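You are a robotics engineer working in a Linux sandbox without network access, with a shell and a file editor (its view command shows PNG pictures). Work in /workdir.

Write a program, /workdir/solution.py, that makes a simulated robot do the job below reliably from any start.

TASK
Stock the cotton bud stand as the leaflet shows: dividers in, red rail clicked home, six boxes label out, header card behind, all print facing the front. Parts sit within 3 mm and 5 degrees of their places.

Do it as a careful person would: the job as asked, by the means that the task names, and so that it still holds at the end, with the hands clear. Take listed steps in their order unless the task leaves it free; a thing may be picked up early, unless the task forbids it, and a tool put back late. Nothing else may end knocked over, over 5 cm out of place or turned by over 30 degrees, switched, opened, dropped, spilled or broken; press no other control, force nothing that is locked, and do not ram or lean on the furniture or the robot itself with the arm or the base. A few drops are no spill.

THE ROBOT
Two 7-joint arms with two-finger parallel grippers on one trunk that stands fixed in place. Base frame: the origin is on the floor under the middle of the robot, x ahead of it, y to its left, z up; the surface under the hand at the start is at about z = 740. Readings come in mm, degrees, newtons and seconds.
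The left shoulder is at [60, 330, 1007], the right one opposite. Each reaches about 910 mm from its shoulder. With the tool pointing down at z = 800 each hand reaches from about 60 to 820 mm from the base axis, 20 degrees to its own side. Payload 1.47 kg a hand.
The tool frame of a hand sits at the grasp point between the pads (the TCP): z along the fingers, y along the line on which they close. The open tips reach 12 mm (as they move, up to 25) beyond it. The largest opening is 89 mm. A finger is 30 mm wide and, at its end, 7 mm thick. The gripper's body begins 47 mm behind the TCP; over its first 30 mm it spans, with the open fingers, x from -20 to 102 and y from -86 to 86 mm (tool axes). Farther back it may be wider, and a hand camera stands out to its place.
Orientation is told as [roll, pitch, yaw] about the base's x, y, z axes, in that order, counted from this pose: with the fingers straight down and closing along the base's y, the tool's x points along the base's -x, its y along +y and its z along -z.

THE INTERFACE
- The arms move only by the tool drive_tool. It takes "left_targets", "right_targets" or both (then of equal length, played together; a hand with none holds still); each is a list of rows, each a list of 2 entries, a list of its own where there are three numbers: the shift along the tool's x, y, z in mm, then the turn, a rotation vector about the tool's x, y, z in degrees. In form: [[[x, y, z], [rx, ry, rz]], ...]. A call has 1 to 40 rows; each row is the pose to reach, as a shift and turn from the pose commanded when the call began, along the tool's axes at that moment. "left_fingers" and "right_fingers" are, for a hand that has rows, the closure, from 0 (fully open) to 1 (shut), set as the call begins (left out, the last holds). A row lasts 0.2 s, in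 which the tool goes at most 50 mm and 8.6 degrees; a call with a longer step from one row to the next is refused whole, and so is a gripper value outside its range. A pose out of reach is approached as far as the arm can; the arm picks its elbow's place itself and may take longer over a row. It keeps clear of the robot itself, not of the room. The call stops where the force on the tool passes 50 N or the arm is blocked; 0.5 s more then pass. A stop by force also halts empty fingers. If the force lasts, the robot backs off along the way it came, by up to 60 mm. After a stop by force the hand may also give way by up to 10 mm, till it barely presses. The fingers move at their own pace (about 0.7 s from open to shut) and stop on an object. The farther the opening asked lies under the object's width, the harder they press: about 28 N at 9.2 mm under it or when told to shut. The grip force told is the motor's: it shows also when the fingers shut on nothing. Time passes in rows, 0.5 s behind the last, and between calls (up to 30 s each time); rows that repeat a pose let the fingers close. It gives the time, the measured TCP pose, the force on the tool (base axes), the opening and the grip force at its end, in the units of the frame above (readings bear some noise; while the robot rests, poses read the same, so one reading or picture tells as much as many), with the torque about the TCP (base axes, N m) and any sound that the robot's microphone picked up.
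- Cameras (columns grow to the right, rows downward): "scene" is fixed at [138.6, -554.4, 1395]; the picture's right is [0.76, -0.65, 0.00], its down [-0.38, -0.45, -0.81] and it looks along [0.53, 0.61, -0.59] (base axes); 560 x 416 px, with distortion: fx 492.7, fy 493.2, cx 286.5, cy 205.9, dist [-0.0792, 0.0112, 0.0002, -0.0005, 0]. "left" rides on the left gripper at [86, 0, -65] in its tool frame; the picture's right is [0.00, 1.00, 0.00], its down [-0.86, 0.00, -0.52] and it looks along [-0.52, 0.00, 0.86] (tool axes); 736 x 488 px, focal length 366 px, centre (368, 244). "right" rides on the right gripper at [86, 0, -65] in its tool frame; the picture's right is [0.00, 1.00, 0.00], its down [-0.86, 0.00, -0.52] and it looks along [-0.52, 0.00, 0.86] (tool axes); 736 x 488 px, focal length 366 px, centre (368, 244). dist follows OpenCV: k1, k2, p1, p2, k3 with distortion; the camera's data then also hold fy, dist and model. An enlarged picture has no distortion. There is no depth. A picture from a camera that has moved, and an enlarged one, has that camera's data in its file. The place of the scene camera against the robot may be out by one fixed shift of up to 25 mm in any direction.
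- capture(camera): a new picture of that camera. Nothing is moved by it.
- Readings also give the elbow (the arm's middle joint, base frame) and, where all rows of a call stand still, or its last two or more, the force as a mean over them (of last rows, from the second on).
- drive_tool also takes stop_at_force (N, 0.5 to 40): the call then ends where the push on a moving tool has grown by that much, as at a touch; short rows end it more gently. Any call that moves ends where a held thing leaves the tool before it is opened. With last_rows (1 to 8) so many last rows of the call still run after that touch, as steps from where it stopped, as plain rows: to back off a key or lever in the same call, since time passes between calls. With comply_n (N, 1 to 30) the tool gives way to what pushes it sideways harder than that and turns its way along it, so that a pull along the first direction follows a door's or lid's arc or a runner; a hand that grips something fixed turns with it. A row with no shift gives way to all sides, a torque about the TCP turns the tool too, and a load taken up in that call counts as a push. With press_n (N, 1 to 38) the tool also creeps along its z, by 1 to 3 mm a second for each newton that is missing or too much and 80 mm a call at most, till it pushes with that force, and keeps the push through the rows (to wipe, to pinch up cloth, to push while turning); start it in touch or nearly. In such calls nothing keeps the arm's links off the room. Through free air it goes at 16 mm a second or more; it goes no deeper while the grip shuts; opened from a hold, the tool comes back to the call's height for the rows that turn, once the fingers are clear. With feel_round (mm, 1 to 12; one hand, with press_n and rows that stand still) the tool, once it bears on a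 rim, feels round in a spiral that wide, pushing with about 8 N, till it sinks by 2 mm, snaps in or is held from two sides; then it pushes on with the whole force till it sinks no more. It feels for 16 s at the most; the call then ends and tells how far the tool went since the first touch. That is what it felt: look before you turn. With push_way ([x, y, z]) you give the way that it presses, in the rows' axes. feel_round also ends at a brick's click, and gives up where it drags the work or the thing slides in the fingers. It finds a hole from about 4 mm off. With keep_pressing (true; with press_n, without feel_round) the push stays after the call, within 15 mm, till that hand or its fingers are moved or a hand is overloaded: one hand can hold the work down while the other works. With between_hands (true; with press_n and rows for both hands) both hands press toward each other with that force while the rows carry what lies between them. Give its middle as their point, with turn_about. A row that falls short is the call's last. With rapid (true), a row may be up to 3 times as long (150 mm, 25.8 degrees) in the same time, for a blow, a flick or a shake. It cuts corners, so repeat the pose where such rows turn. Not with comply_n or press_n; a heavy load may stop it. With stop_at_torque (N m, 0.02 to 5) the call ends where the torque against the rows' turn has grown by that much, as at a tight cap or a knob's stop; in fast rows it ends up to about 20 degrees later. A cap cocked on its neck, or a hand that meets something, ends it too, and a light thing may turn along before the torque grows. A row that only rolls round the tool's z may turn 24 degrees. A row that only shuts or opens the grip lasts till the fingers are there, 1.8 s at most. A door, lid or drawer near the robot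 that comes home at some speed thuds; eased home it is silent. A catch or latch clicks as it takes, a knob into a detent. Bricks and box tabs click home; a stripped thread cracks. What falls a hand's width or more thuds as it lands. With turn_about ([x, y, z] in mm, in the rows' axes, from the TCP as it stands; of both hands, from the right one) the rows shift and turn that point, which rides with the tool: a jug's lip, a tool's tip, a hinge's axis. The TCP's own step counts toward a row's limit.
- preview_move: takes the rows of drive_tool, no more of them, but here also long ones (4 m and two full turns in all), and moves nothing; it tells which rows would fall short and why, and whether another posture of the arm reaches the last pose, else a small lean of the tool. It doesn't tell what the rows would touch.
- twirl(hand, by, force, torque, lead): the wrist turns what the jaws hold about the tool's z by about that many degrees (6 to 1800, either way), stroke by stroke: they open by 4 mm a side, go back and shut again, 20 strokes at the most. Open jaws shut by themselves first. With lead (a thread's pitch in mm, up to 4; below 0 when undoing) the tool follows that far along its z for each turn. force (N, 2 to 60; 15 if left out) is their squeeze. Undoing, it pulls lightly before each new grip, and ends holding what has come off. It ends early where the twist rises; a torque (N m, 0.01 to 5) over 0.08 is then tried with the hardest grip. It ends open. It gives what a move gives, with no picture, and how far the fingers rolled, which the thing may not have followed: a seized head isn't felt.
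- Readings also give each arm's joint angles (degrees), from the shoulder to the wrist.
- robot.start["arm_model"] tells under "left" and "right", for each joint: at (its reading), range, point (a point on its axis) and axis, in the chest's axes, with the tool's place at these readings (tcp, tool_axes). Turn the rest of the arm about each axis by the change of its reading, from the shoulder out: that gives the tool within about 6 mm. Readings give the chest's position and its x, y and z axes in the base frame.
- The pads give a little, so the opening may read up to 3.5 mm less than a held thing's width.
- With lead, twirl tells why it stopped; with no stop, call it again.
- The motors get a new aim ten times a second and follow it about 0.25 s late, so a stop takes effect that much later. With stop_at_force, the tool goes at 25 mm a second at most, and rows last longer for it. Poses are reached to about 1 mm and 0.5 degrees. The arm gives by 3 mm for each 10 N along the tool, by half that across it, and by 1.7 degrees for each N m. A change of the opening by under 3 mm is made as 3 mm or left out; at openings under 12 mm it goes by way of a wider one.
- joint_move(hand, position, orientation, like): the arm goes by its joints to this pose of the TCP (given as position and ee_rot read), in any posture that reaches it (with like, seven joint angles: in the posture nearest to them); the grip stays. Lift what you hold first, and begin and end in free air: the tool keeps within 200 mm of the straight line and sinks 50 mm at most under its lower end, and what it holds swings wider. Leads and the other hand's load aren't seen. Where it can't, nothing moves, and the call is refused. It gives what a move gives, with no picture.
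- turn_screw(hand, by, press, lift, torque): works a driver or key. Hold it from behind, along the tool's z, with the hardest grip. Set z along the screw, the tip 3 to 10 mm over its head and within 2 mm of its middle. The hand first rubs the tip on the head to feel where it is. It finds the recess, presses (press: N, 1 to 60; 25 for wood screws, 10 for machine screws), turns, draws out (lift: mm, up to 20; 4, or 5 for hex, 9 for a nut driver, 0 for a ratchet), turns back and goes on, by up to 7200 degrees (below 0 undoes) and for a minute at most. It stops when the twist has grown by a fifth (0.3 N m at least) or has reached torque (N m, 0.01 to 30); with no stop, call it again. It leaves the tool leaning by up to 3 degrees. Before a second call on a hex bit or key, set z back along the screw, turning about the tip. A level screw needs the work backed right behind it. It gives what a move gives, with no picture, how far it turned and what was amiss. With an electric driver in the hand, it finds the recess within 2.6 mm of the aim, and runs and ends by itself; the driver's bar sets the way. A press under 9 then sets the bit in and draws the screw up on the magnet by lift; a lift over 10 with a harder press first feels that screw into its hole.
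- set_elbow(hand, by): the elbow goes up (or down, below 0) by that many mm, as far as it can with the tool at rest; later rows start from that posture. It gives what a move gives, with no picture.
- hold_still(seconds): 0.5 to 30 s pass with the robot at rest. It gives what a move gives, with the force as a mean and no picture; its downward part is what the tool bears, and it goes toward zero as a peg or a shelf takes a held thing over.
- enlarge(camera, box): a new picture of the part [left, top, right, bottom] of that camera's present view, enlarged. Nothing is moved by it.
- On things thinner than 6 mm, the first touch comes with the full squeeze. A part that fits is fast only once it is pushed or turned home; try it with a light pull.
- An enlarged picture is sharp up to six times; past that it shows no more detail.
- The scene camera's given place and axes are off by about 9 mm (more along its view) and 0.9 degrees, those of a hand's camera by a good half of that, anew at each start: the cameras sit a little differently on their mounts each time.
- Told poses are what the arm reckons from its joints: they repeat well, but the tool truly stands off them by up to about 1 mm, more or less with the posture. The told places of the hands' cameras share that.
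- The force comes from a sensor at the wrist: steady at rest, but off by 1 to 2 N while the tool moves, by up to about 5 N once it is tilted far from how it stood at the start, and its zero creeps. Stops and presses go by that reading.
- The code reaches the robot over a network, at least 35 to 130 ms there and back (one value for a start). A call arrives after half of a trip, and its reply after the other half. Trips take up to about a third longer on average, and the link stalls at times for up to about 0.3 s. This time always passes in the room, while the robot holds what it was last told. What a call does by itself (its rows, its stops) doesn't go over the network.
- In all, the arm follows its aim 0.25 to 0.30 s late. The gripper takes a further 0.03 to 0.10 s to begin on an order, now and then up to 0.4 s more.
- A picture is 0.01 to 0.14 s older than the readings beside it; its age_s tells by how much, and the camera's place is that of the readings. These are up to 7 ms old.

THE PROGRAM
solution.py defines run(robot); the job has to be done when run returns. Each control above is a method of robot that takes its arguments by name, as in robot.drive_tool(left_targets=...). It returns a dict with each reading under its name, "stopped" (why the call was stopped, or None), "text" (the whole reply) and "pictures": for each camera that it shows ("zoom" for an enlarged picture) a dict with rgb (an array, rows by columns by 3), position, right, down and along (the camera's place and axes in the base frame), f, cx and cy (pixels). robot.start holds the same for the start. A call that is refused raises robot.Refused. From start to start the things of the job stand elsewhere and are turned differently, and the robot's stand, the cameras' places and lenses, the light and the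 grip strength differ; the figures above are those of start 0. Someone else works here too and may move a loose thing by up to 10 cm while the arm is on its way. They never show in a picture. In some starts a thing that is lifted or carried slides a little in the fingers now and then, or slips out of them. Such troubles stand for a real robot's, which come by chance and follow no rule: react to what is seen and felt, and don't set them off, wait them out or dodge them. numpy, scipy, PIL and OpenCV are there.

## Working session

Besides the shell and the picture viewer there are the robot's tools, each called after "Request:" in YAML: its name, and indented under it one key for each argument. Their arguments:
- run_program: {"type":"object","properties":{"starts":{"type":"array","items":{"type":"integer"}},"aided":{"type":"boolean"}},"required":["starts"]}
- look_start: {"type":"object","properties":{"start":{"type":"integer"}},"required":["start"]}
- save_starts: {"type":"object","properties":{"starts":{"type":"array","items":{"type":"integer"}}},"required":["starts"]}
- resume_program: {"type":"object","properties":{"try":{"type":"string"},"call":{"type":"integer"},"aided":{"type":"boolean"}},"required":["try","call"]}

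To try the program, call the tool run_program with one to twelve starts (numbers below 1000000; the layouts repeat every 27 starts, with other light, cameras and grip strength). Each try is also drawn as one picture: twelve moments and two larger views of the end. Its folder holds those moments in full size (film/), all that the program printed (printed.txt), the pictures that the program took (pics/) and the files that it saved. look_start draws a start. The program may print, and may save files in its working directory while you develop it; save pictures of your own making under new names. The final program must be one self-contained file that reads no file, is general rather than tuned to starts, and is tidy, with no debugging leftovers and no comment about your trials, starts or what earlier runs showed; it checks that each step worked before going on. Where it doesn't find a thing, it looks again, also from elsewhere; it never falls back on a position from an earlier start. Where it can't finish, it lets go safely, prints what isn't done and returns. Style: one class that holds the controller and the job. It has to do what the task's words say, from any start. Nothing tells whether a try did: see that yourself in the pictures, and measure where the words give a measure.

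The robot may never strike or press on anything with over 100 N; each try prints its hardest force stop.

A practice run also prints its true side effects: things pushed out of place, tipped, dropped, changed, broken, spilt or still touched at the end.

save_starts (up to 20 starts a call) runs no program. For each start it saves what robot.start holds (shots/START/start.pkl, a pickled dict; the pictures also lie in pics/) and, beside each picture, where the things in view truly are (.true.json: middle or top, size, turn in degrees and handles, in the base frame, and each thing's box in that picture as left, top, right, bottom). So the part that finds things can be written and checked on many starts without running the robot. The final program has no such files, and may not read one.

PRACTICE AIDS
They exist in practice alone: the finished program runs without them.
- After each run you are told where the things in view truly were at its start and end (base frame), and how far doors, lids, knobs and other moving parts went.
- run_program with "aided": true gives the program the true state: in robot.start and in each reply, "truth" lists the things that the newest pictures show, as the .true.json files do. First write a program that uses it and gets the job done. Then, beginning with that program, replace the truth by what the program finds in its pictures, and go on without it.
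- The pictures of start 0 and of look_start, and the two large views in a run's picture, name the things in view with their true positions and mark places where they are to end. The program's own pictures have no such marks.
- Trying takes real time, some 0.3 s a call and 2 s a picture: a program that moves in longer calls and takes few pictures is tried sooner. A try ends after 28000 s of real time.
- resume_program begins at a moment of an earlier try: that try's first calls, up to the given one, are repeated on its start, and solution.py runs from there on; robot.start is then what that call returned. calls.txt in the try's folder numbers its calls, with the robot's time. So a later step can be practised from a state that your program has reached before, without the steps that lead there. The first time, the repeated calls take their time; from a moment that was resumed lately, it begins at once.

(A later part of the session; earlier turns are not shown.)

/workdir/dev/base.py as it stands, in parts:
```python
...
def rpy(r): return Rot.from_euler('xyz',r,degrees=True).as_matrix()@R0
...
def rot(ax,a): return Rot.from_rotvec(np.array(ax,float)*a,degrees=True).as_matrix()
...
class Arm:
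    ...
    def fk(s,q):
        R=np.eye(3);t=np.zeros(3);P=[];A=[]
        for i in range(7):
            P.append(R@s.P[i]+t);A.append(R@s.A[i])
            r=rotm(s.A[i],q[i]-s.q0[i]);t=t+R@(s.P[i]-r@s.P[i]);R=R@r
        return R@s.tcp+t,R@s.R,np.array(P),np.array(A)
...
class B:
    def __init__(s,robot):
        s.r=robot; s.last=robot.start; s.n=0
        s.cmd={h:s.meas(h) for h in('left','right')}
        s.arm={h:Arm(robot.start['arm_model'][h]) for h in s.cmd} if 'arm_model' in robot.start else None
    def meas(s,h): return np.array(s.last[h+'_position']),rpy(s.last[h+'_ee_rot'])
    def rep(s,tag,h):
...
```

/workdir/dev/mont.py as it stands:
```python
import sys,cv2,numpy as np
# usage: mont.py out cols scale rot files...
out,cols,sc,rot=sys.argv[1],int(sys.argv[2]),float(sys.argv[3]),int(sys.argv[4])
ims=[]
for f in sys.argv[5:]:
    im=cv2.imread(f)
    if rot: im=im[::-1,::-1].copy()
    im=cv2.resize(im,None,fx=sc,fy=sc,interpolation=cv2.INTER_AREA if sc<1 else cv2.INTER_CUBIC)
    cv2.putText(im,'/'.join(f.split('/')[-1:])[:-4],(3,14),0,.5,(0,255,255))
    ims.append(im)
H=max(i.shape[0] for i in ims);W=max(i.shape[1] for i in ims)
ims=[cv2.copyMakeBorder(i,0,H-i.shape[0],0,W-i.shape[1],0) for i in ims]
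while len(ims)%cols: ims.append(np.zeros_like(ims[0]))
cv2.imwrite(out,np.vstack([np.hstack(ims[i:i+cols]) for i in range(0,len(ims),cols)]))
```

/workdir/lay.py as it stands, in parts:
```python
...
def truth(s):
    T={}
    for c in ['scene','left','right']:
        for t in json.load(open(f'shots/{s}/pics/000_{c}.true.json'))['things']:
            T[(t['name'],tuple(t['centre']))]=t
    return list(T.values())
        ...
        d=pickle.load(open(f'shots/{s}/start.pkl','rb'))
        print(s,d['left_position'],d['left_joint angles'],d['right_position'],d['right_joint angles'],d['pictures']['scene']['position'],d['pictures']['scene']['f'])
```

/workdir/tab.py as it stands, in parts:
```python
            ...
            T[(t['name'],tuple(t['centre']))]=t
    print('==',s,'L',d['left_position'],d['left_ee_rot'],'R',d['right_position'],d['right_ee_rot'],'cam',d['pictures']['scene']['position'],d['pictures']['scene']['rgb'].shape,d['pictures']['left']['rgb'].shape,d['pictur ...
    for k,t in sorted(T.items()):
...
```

```bash
cd /workdir; cut -c1-230 runs/006_start0/printed.txt | head -48; cd runs/006_start0;  python3 ../../dev/mont.py ../../m.png 4 .65 0 s??.png pushed.png; python3 ../../dev/mont.py ../../m2.png 3 .8 0 f???.png
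```

```text
ik [ -19.1   -23.09   -0.27  125.89   -0.11   77.2  -109.33] 0.00037614896653351883
jm right 2.2 [399.4, -450.1, 1050.3] [0.1, -0.1, -89.9] None q [-17.1, -23.3, -1.9, 126.0, -0.8, 77.1, -108.8] F [-0.1, 0.0, 0.3] [0.0, 0.0, 0.0] w 88.7 0.1 []
  still right 3.4 [399.7, -449.7, 1050.4] [0.1, -0.2, -89.8] None q [-17.1, -23.3, -1.9, 126.0, -0.9, 77.1, -108.8] F [-0.1, -0.1, 0.2] [0.01, -0.01, -0.01] w 88.7 0.1 []
go [560. 111. 950.] left 5.2 [561.0, 110.9, 950.6] [0.2, 0.1, 0.0] None q [70.6, 24.7, -55.6, 99.2, 21.7, 67.9, -171.0] F [0.1, 0.4, 0.2] [-0.06, 0.0, 0.01] w 88.7 0.1 []
  still left 6.3 [560.6, 110.7, 950.5] [0.0, 0.0, 0.0] None q [70.7, 24.4, -55.6, 99.6, 21.7, 67.5, -171.0] F [0.0, 0.0, 0.1] [0.0, 0.0, 0.0] w 88.7 0.1 []
go [560. 211. 900.] left 7.7 [560.1, 210.5, 899.9] [0.0, 0.0, -0.1] None q [50.4, 15.8, -39.8, 112.8, 12.3, 55.5, -175.4] F [0.2, -0.3, 0.1] [0.05, 0.03, 0.0] w 88.7 0.0 []
  still left 8.9 [560.2, 210.8, 900.3] [0.0, 0.0, 0.0] None q [50.6, 15.8, -40.0, 112.8, 12.2, 55.6, -175.3] F [-0.1, -0.1, 0.1] [0.02, -0.01, 0.01] w 88.7 0.0 []
go [560.  11. 900.] left 10.7 [560.4, 10.4, 899.9] [0.2, 0.0, 0.1] None q [57.2, 30.6, -30.9, 91.1, 16.9, 63.1, -157.7] F [0.1, 0.2, 0.1] [-0.02, 0.01, 0.0] w 88.7 0.1 []
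  still left 11.8 [560.0, 10.6, 900.1] [0.0, 0.0, 0.0] None q [57.2, 30.4, -30.9, 91.4, 17.0, 62.9, -157.9] F [0.0, 0.2, 0.1] [-0.03, 0.0, 0.0] w 88.7 0.0 []
go [500. 111. 880.] left 13.4 [499.9, 110.2, 880.3] [-0.2, -19.8, 0.1] None q [71.3, 2.5, -43.0, 136.6, -17.9, 25.1, -136.3] F [0.5, -0.1, 0.2] [0.03, 0.07, 0.02] w 88.7 0.0 []
  still left 14.6 [500.4, 110.7, 880.3] [-0.1, -19.7, 0.1] None q [71.2, 2.6, -43.0, 136.4, -17.7, 25.3, -136.5] F [0.0, 0.0, 0.3] [0.03, 0.02, 0.02] w 88.7 0.0 []
go [600. 111. 900.] left 16.8 [599.9, 109.8, 900.4] [-0.1, -0.2, 45.0] None q [54.4, 30.6, -39.7, 94.3, 21.3, 62.7, -126.2] F [-0.1, 0.0, 0.0] [-0.01, -0.02, 0.01] w 88.7 0.0 []
  still left 17.9 [600.0, 110.6, 900.2] [-0.1, -0.2, 45.0] None q [54.4, 30.5, -39.8, 94.5, 21.3, 62.6, -126.3] F [-0.2, 0.1, 0.1] [-0.02, -0.02, 0.01] w 88.7 0.0 []
go [620. 111. 900.] left 19.9 [619.9, 110.6, 899.9] [0.0, -0.1, 90.0] None q [57.3, 38.0, -47.9, 88.0, 29.5, 67.4, -86.2] F [0.1, 0.3, 0.1] [-0.03, 0.01, 0.0] w 88.7 0.0 []
  still left 21.1 [620.0, 110.9, 900.3] [0.0, -0.1, 89.8] None q [57.2, 37.9, -47.9, 88.0, 29.5, 67.3, -86.3] F [-0.1, 0.3, 0.0] [-0.03, -0.01, 0.01] w 88.7 0.0 []
go [640. 200. 900.] left 22.5 [640.1, 199.3, 900.2] [0.0, 0.1, 89.8] None q [50.0, 36.9, -49.0, 90.2, 29.7, 66.7, -95.5] F [0.0, -0.4, 0.3] [0.06, -0.02, 0.02] w 88.7 0.0 []
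  still left 23.6 [640.4, 200.2, 900.0] [0.0, 0.0, 90.0] None q [50.1, 37.0, -49.1, 90.2, 29.7, 66.6, -95.4] F [-0.1, 0.1, 0.1] [-0.01, -0.01, 0.01] w 88.7 0.1 []
go [640.  40. 950.] left 25.4 [639.8, 39.6, 950.1] [0.0, -0.1, 89.9] None q [52.0, 45.1, -44.0, 65.0, 29.9, 80.5, -77.8] F [-0.1, -0.3, 0.0] [0.03, -0.01, 0.0] w 88.7 0.1 []
  still left 26.6 [639.9, 39.5, 950.1] [0.0, 0.0, 90.0] None q [52.0, 45.1, -44.0, 65.0, 29.9, 80.5, -77.7] F [0.2, 0.1, 0.0] [-0.02, 0.03, 0.01] w 88.7 0.0 []
go [640. 111. 900.] left 28.6 [640.6, 110.6, 900.0] [0.2, 0.1, 134.9] None q [56.5, 44.4, -52.5, 81.2, 35.9, 71.9, -44.2] F [-0.4, -0.2, 0.1] [0.02, -0.05, 0.0] w 88.7 0.0 []
  still left 29.7 [640.6, 110.5, 900.0] [0.1, 0.0, 134.8] None q [56.5, 44.4, -52.5, 81.1, 35.9, 71.9, -44.4] F [0.0, 0.0, 0.0] [0.0, 0.0, 0.01] w 88.7 0.1 []
go [640. 111. 900.] left 31.8 [640.8, 111.1, 900.3] [0.1, 0.1, -179.7] None q [60.5, 48.9, -60.7, 80.7, 43.0, 75.0, -2.3] F [0.1, 0.0, -0.1] [0.0, 0.01, 0.0] w 88.7 0.3 []
  still left 33.1 [640.1, 110.3, 900.5] [0.2, 0.1, -179.9] None q [60.6, 48.8, -60.7, 80.8, 43.0, 75.0, -2.4] F [-0.1, 0.0, 0.1] [0.0, -0.01, 0.0] w 88.7 0.0 []
go [680. 111. 920.] left 34.8 [680.0, 110.9, 919.9] [-0.2, 24.8, 179.8] None q [74.4, 46.4, -66.8, 98.4, 49.3, 42.8, -7.4] F [0.2, -0.2, 0.0] [0.06, 0.02, 0.03] w 88.7 0.0 []
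  still left 35.9 [680.1, 111.0, 920.0] [-0.2, 24.8, 179.9] None q [74.4, 46.4, -66.8, 98.4, 49.3, 42.8, -7.3] F [-0.1, 0.0, 0.3] [0.02, 0.01, 0.02] w 88.7 0.0 []
go [680. 211. 880.] left 37.3 [680.1, 210.5, 880.0] [-0.1, 15.0, 179.7] None q [61.1, 45.6, -62.5, 98.0, 49.3, 50.5, -17.7] F [-0.3, -0.3, 0.2] [0.05, -0.02, 0.03] w 88.7 0.0 []
  still left 38.5 [680.1, 210.8, 880.0] [-0.2, 15.0, 179.8] None q [61.2, 45.6, -62.6, 98.1, 49.2, 50.5, -17.6] F [-0.1, -0.1, 0.4] [0.02, 0.01, 0.02] w 88.7 0.1 []
go [640. 111. 900.] left 40.5 [639.8, 111.4, 900.0] [-0.1, 0.1, -135.0] None q [63.0, 52.8, -66.8, 80.3, 48.3, 77.9, 40.2] F [0.0, 0.3, 0.2] [-0.03, 0.01, 0.0] w 88.7 0.1 []
  still left 41.6 [639.8, 110.5, 900.1] [0.0, 0.1, -135.2] None q [63.0, 52.7, -66.7, 80.3, 48.3, 77.9, 40.0] F [0.1, 0.2, 0.3] [-0.02, 0.02, 0.0] w 88.7 0.1 []
go [640. 111. 900.] left 43.7 [640.5, 111.0, 900.3] [0.1, 0.1, -89.7] None q [64.5, 56.5, -71.9, 79.8, 53.3, 80.8, 83.5] F [0.2, -0.2, 0.4] [0.03, 0.01, 0.01] w 88.7 0.1 []
  still left 44.8 [640.1, 110.7, 900.4] [0.1, 0.1, -89.9] None q [64.5, 56.4, -71.8, 79.8, 53.2, 80.9, 83.4] F [0.2, 0.1, 0.2] [-0.01, 0.03, 0.01] w 88.7 0.1 []
go [640. 211. 900.] left 46.2 [639.8, 209.8, 900.7] [0.1, 0.0, -90.0] None q [61.8, 53.7, -74.8, 88.7, 52.6, 78.5, 72.0] F [-0.1, -0.1, 0.2] [0.01, 0.0, 0.01] w 88.7 0.0 []
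  still left 47.4 [640.0, 210.5, 899.9] [0.1, 0.1, -89.9] None q [61.8, 53.9, -74.8, 88.7, 52.6, 78.4, 72.1] F [-0.1, -0.1, 0.0] [0.01, -0.02, 0.01] w 88.7 0.1 []
left hand would fall short: row 1, 2 (row 1: joint 7 at its end (1 is at the shoulder); short by 1.0 mm and 188.0 degrees; another posture of the arm reaches the last pose)
go [400. 300. 950.] left 50.8 [400.0, 300.0, 949.9] [0.2, 0.3, 179.9] None q [125.6, 40.7, -129.0, 141.5, 33.0, 70.1, -23.7] F [-0.1, 0.3, 0.2] [-0.03, 0.0, 0.01] w 88.7 0.1 []
go [400. 300. 950.] left 52.4 [400.5, 299.5, 950.0] [0.2, 0.2, -179.9] None q [125.4, 40.6, -128.8, 141.3, 32.9, 70.2, -23.5] F [-0.1, 0.0, 0.2] [0.0, -0.02, 0.0] w 88.7 0.0 []
  still left 53.6 [400.5, 299.5, 950.0] [0.2, 0.2, -179.9] None q [125.4, 40.6, -128.8, 141.3, 32.9, 70.2, -23.5] F [0.0, 0.0, 0.1] [0.01, 0.0, 0.0] w 88.7 0.1 []
go [400. 300. 950.] left 55.6 [400.5, 299.5, 950.0] [0.2, 0.2, -179.9] None q [125.4, 40.6, -128.8, 141.3, 32.9, 70.2, -23.5] F [-0.1, -0.1, 0.1] [0.02, -0.02, 0.0] w 66.6 0.1 []
  still left 56.8 [400.5, 299.5, 950.0] [0.2, 0.2, -179.9] None q [125.4, 40.6, -128.8, 141.3, 32.9, 70.2, -23.5] F [-0.1, 0.0, 0.2] [0.0, -0.02, 0.01] w 66.6 0.1 []
go [400. 300. 950.] left 58.8 [400.5, 299.5, 950.0] [0.2, 0.2, -179.9] None q [125.4, 40.6, -128.8, 141.3, 32.9, 70.2, -23.5] F [-0.2, 0.1, 0.1] [-0.01, -0.02, 0.0] w 43.9 0.0 []
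  still left 59.9 [400.5, 299.5, 950.0] [0.2, 0.2, -179.9] None q [125.4, 40.6, -128.8, 141.3, 32.9, 70.2, -23.5] F [-0.1, 0.0, 0.1] [0.0, -0.01, 0.0] w 43.9 0.0 []
go [400. 300. 950.] left 62.0 [400.5, 299.5, 950.0] [0.2, 0.2, -179.9] None q [125.4, 40.6, -128.8, 141.3, 32.9, 70.2, -23.5] F [-0.1, -0.1, 0.2] [0.01, -0.01, 0.0] w 22.1 0.1 []
  still left 63.1 [400.5, 299.5, 950.0] [0.2, 0.2, -179.9] None q [125.4, 40.6, -128.8, 141.3, 32.9, 70.2, -23.5] F [-0.1, -0.1, 0.2] [0.01, -0.02, 0.0] w 22.1 0.1 []
go [400. 300. 950.] left 65.3 [400.5, 299.5, 950.0] [0.2, 0.2, -179.9] None q [125.4, 40.6, -128.8, 141.3, 32.9, 70.2, -23.5] F [0.0, -0.1, 0.2] [0.01, 0.01, 0.0] w 4.1 0.1 []
  still left 66.5 [400.5, 299.5, 950.0] [0.2, 0.2, -179.9] None q [125.4, 40.6, -128.8, 141.3, 32.9, 70.2, -23.5] F [-0.1, -0.1, 0.2] [0.02, -0.02, 0.0] w 4.1 0.0 []
go [400. 300. 950.] left 68.5 [400.5, 299.5, 950.0] [0.2, 0.2, -179.9] None q [125.4, 40.6, -128.8, 141.3, 32.9, 70.2, -23.5] F [-0.2, 0.0, 0.1] [0.01, -0.04, 0.0] w 0.0 22.9 []
  still left 69.6 [400.5, 299.5, 950.0] [0.2, 0.2, -179.9] None q [125.4, 40.6, -128.8, 141.3, 32.9, 70.2, -23.5] F [-0.1, -0.1, 0.1] [0.02, -0.02, 0.01] w 0.0 22.7 []
go [610. 305. 900.] left 72.9 [609.9, 305.2, 899.6] [0.0, 0.2, 90.1] None q [131.3, -33.9, -118.0, 102.3, -32.9, 64.2, -65.6] F [-0.1, -0.1, 0.1] [0.03, -0.02, 0.01] w 0.0 22.8 []
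```

View /workdir/m.png

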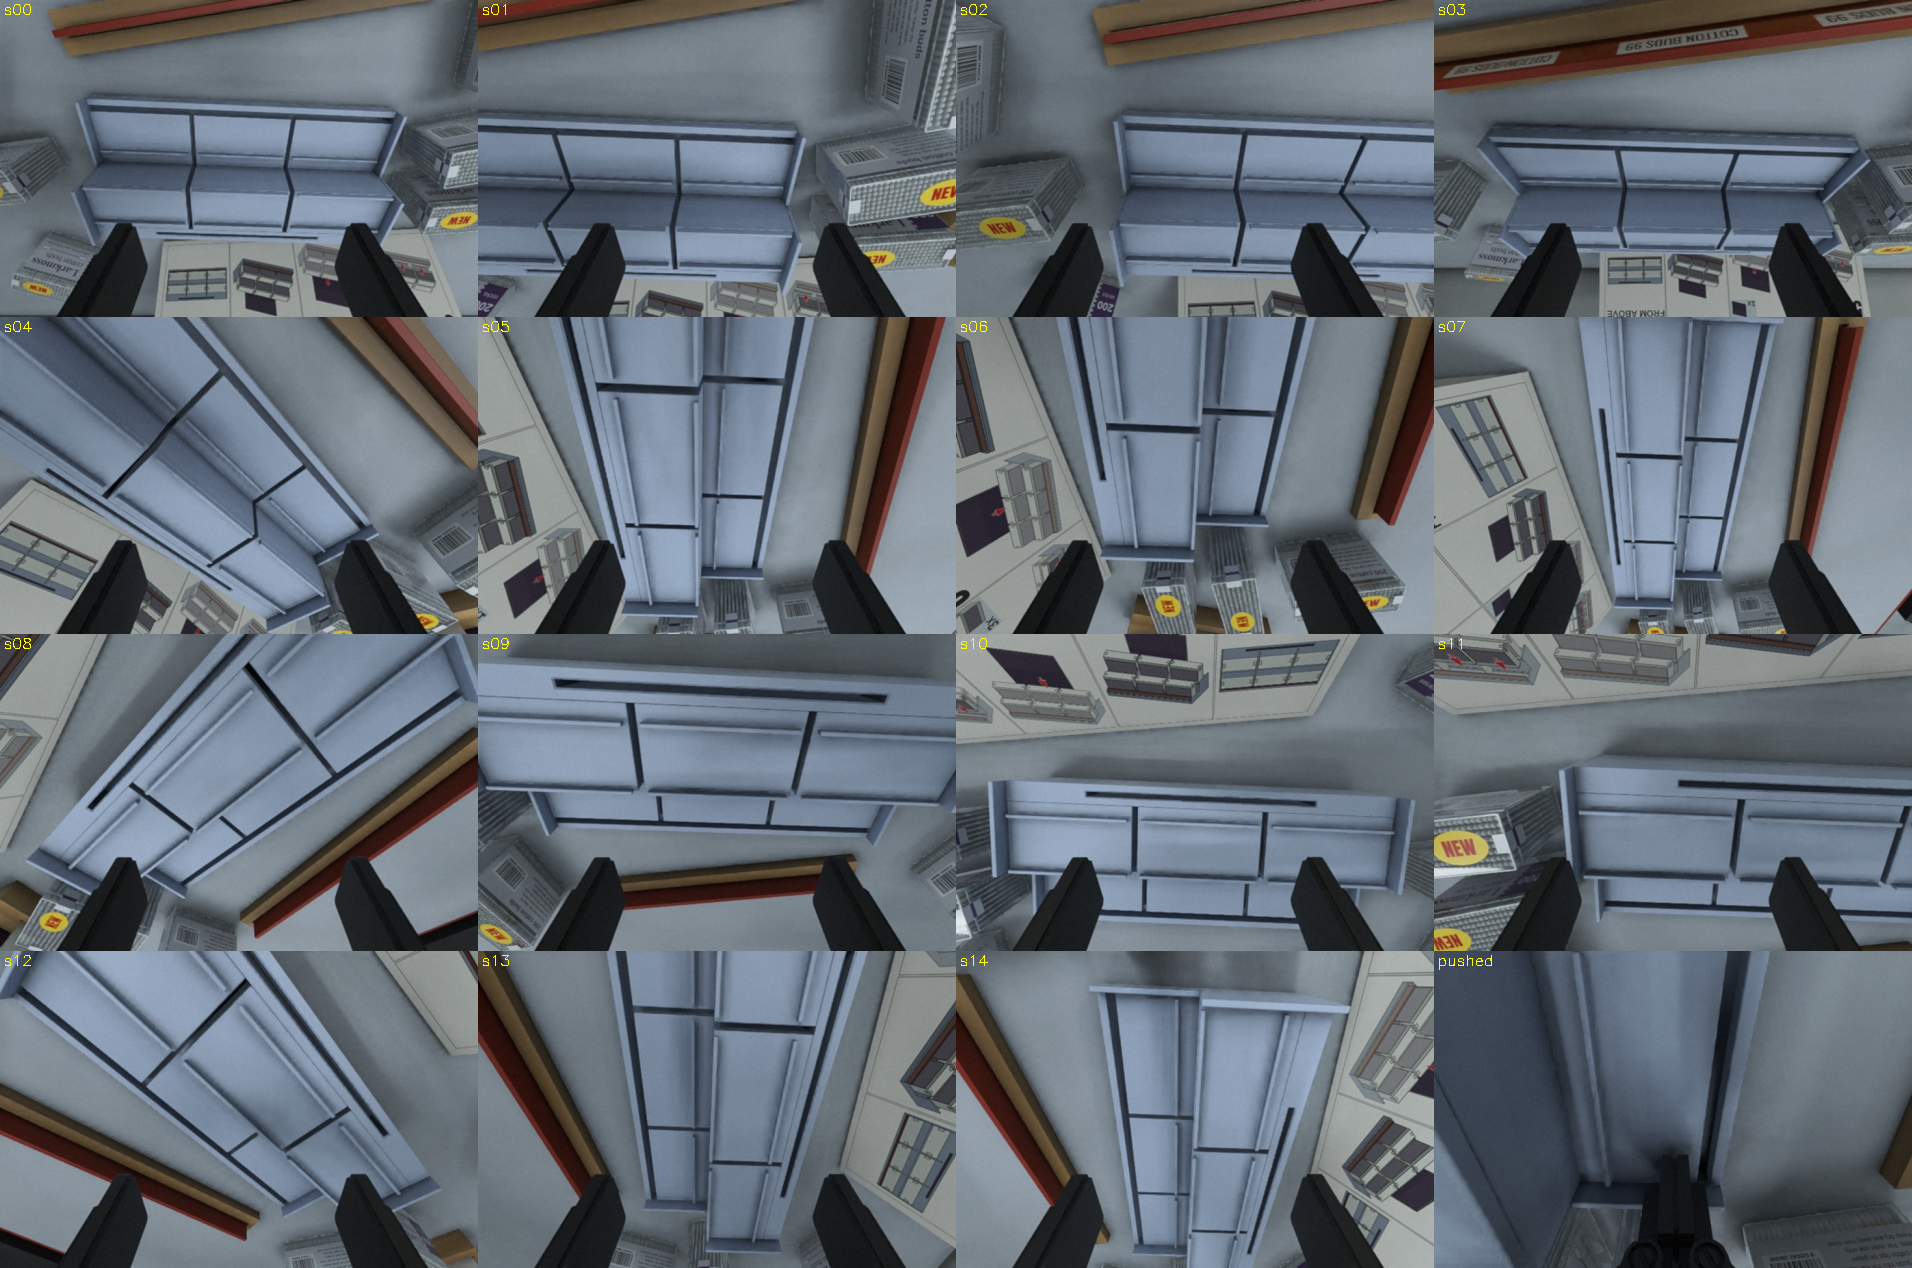

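View /workdir/m2.png

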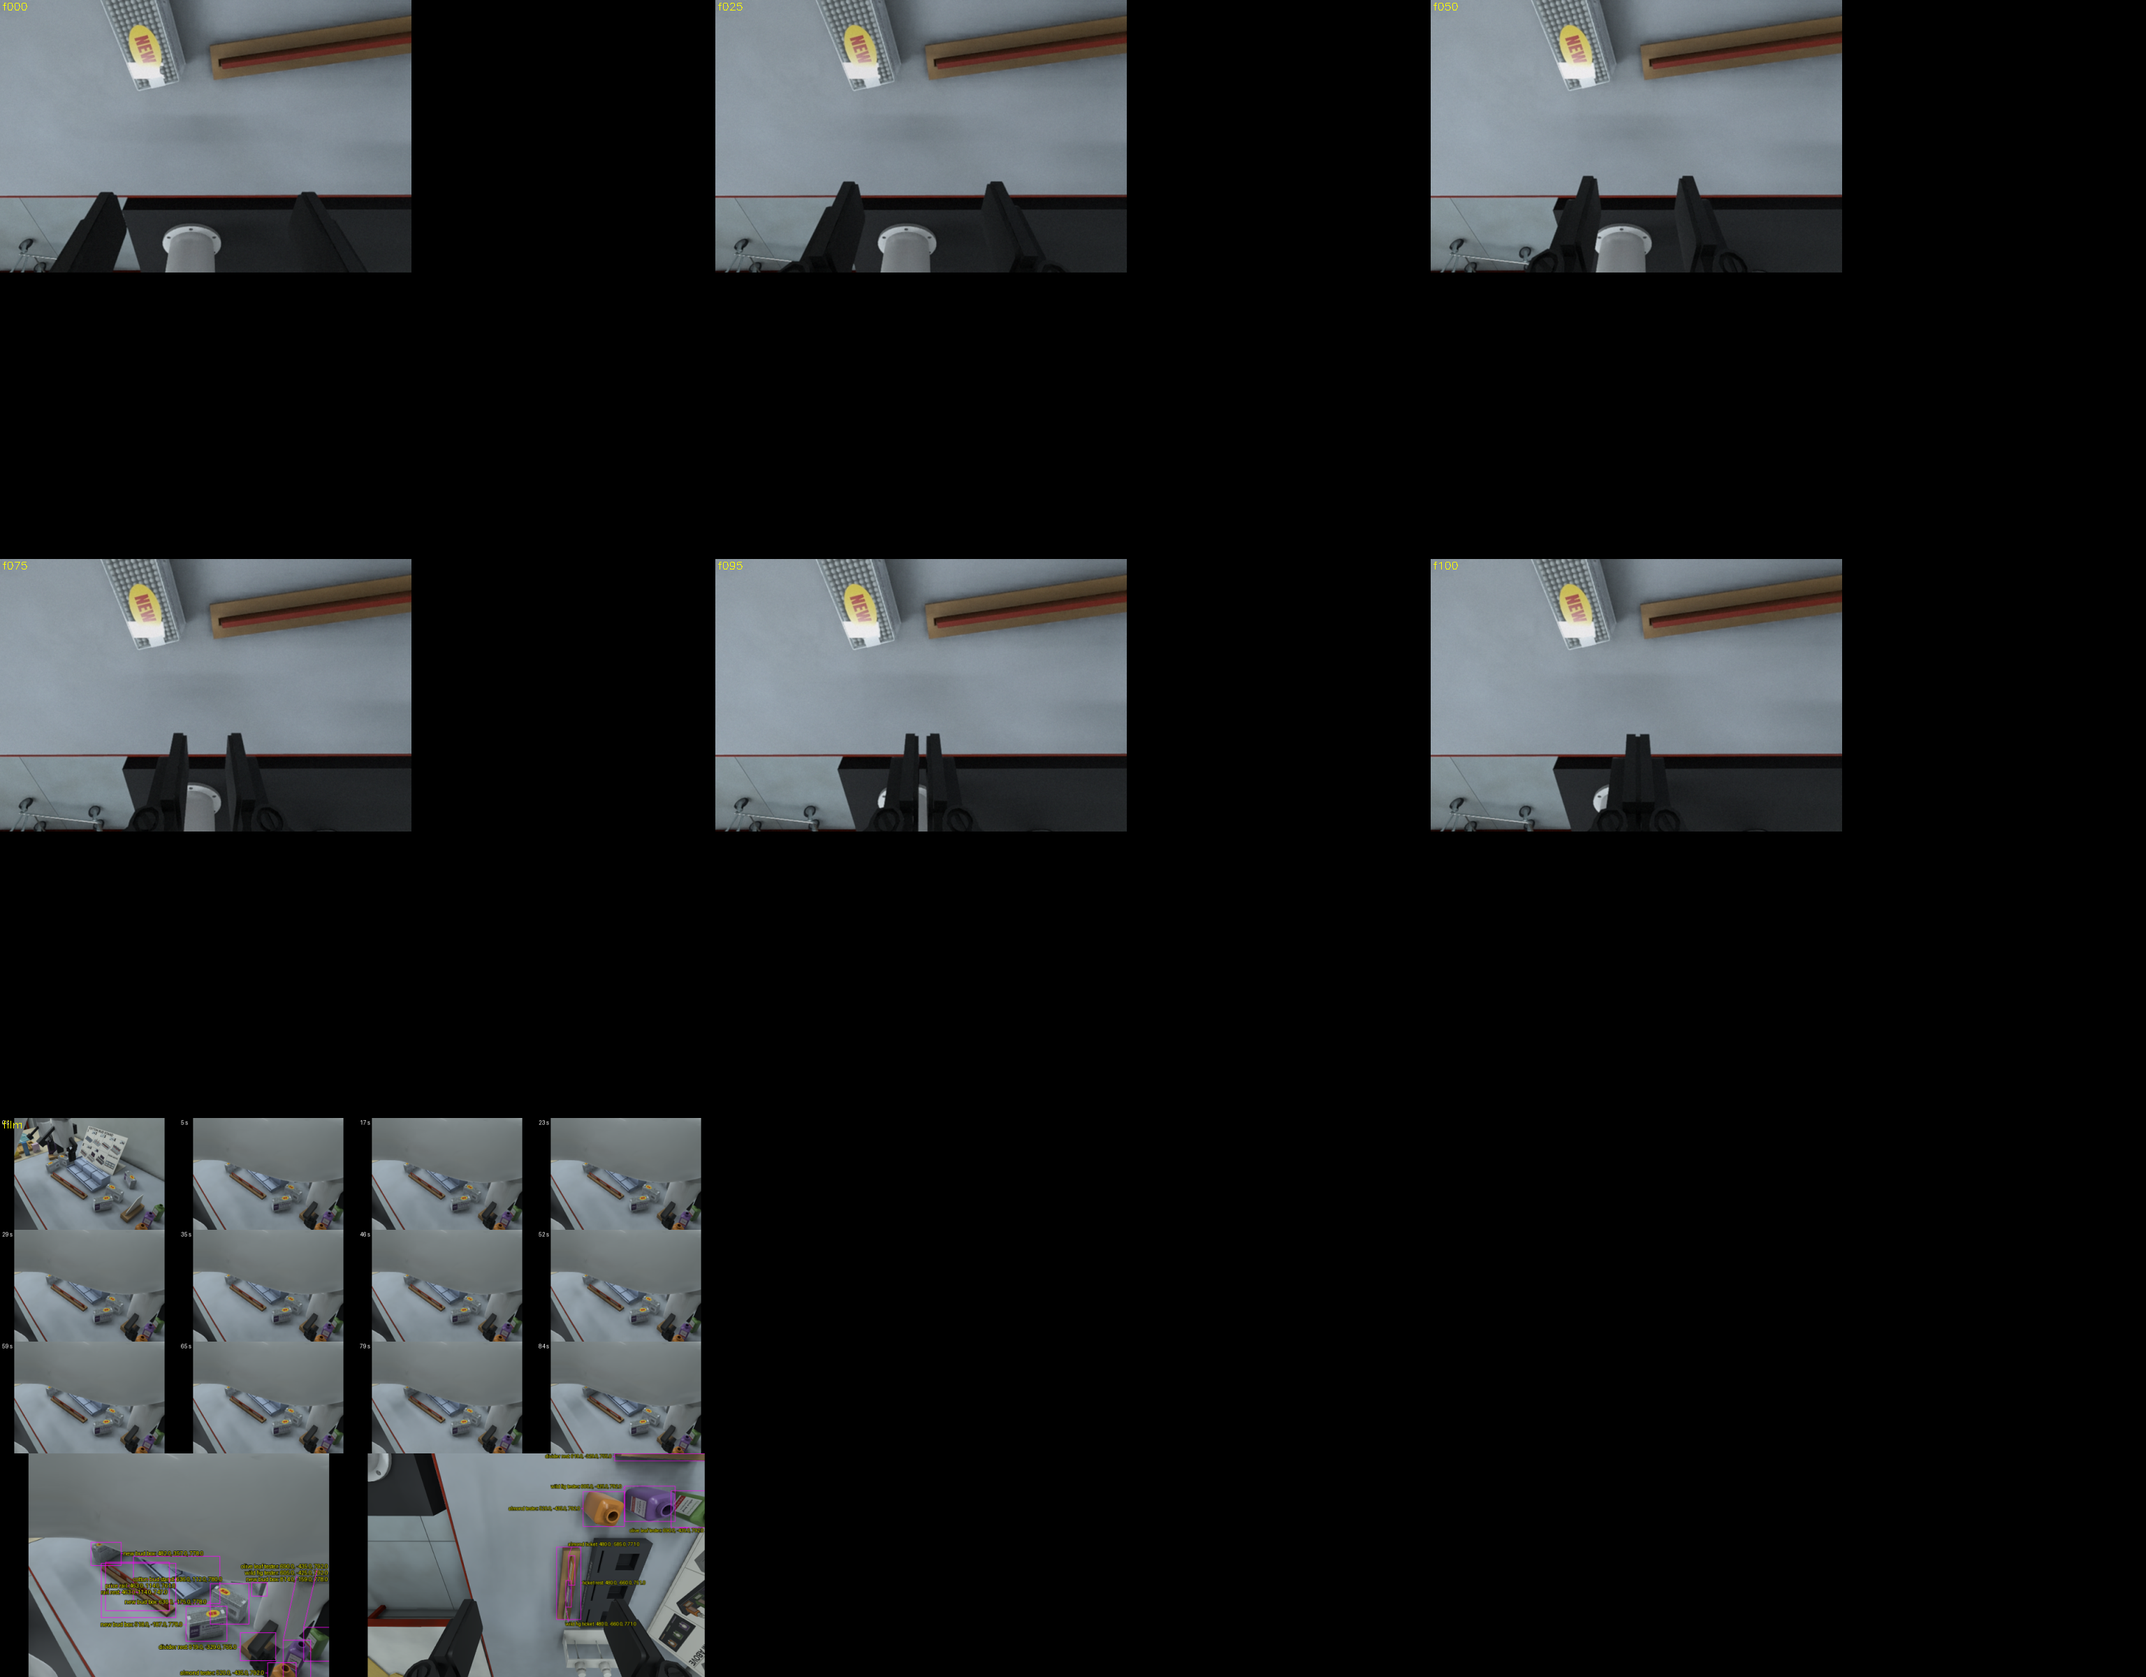

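```bash
cd /workdir
cat > t.py <<'E'
import pickle,glob,numpy as np,sys,cv2
sys.path.insert(0,'dev')
from base import *
d0=pickle.load(open('shots/0/start.pkl','rb'));a=Arm(d0['arm_model']['left'])
for f in sorted(glob.glob('runs/006*/s??.pkl'))[::2]:
    d=pickle.load(open(f,'rb'));p=d['pic'];r=d['r']
    R=rpy(r['left_ee_rot']);P=np.array(r['left_position'])
    C=np.array([p['right'],p['down'],p['along']]).T
    pk,Rk,_,_=a.fk(np.radians(r['left_joint angles']))
    print(f[-7:],R.T@(p['position']-P),Rot.from_matrix(R.T@C).as_rotvec(degrees=True),pk-P,Rot.from_matrix(R.T@Rk).as_rotvec(degrees=True))
print(repr(p['right']),repr(p['along']),p['position'],np.linalg.norm(p['along']),list(p['along']))
ims=[]
for n in ['s00','s14']:
    im=cv2.imread(f'runs/006_start0/{n}.png')
    im=im[120:400,90:650] if n=='s00' else im[30:310,150:710]
    ims.append(cv2.resize(im,None,fx=2.5,fy=2.5,interpolation=cv2.INTER_CUBIC))
cv2.imwrite('m.png',np.vstack(ims))
E
python3 t.py
```

```text
s00.pkl [ 85.7   0.1 -64.4] [-24.35 -24.44  87.53] [-0.25 -0.46  0.09] [ 0.05 -0.04  0.01]
s02.pkl [ 85.5   0.  -64.3] [-24.33 -24.44  87.53] [0.13 0.25 0.18] [ 0.03 -0.02 -0.12]
s04.pkl [ 85.97  -0.47 -64.4 ] [-24.3  -24.43  87.59] [0.06 0.21 0.24] [ 0.04 -0.03 -0.06]
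s06.pkl [ 86.5  -0.5 -64.2] [-24.36 -24.38  87.62] [-0.28 -0.63 -0.57] [ 0.02 -0.01  0.08]
s08.pkl [ 86.69  -0.33 -64.5 ] [-24.45 -24.28  87.66] [ 0.33 -0.59  0.77] [0.   0.13 0.11]
s10.pkl [ 86.97  -0.02 -64.25] [-24.5  -24.36  87.6 ] [0.1  0.22 0.26] [-0.05  0.02 -0.07]
s12.pkl [ 87.09   0.26 -64.25] [-24.51 -24.48  87.58] [ 0.25 -0.16  0.41] [-0.04 -0.01  0.06]
s14.pkl [ 86.41   0.66 -64.35] [-24.39 -24.54  87.54] [0.35 0.05 0.09] [-0.02  0.05 -0.02]
array([ 1.,  0., -0.]) array([ 0.  , -0.52, -0.86]) [640.4 296.8 964.4] 0.9999612092476388 [np.float64(0.0009), np.float64(-0.5169), np.float64(-0.856)]
```

View /workdir/m.png

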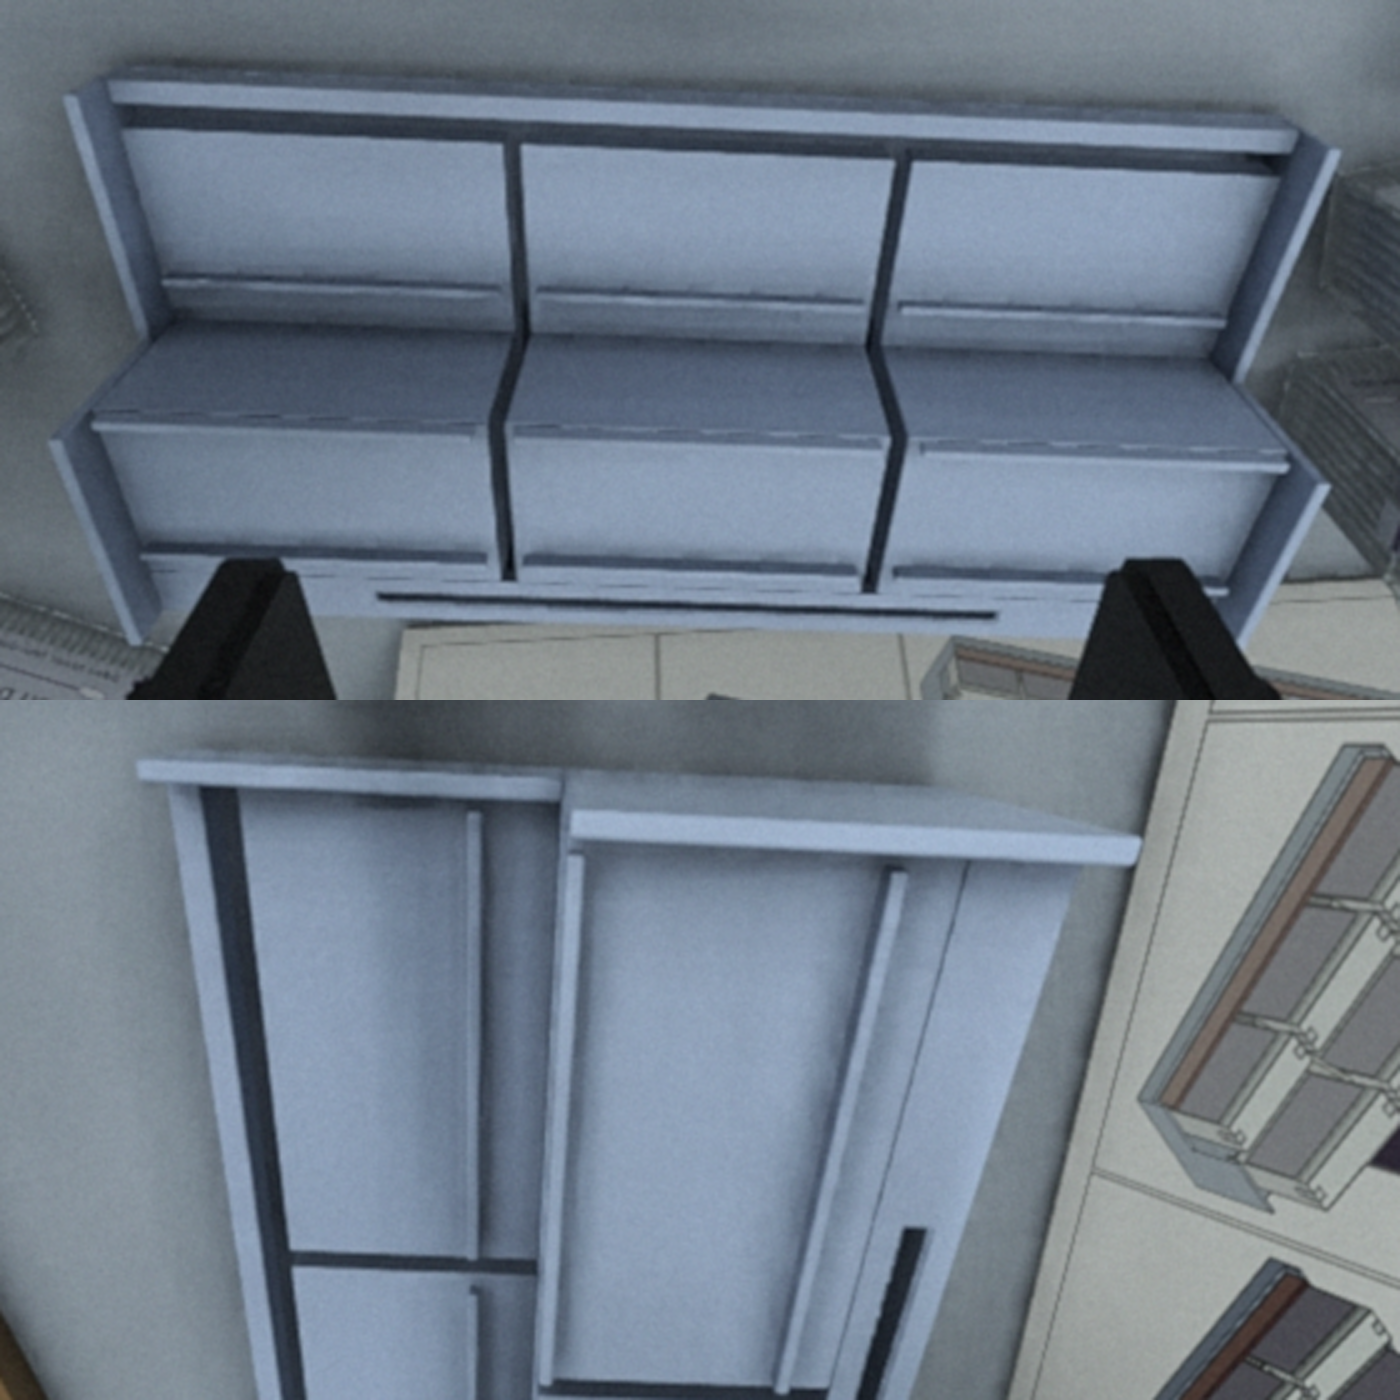

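```bash
cd /workdir; cat > t.py <<'E'
import pickle,glob,numpy as np,sys,cv2
sys.path.insert(0,'dev')
from base import *
def ray(n,uv):
    p=pickle.load(open(f'runs/006_start0/{n}.pkl','rb'))['pic']
    d=p['along']+p['right']*(uv[0]-p['cx']+.5)/p['f']+p['down']*(uv[1]-p['cy']+.5)/p['f'];return p['position'],d/np.linalg.norm(d)
Rs=rot([0,0,1],-93)
for name,a,b in [('lowwall',(1340,152),(137,762)),('highwall',(1330,487),(572,811)),('slot/groove',(912,161),(289,1250)),('card',(997,612),(905,1228)),('rib1',(902,310),(472,1258)),('rib3',(895,580),(781,1391)),('rib2',(922,450),(546,1383)),('lip',(1290,153),(201,787)),('lipf',(1296,130),(168,785))]:
    L=[ray('s00',((a[0]+.5)/2.5-.5+90,(a[1]+.5)/2.5-.5+120)),ray('s14',((b[0]+.5)/2.5-.5+150,(b[1]-700+.5)/2.5-.5+30))]
    A=sum(np.eye(3)-np.outer(d,d) for o,d in L);B_=sum((np.eye(3)-np.outer(d,d))@o for o,d in L);X=np.linalg.solve(A,B_)
    print(name,Rs.T@(X-[636,111,740]),[np.linalg.norm(np.cross(X-o,d)).round(1) for o,d in L])
E
python3 t.py
```

```text
lowwall [-169.95  -78.07   40.36] [np.float64(0.7), np.float64(0.7)]
highwall [-171.14   -1.07   87.92] [np.float64(0.4), np.float64(0.4)]
slot/groove [-58.73 -64.02  26.63] [np.float64(0.5), np.float64(0.5)]
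card [-100.24   68.27   73.88] [np.float64(0.1), np.float64(0.1)]
rib1 [-62.66 -17.2   32.36] [np.float64(0.7), np.float64(0.7)]
rib3 [-63.27  50.08  79.14] [np.float64(0.2), np.float64(0.2)]
rib2 [-62.42   0.97  77.95] [np.float64(0.9), np.float64(0.9)]
lip [-165.43  -72.     27.24] [np.float64(1.2), np.float64(1.2)]
lipf [-165.24  -78.61   26.24] [np.float64(1.1), np.float64(1.1)]
```

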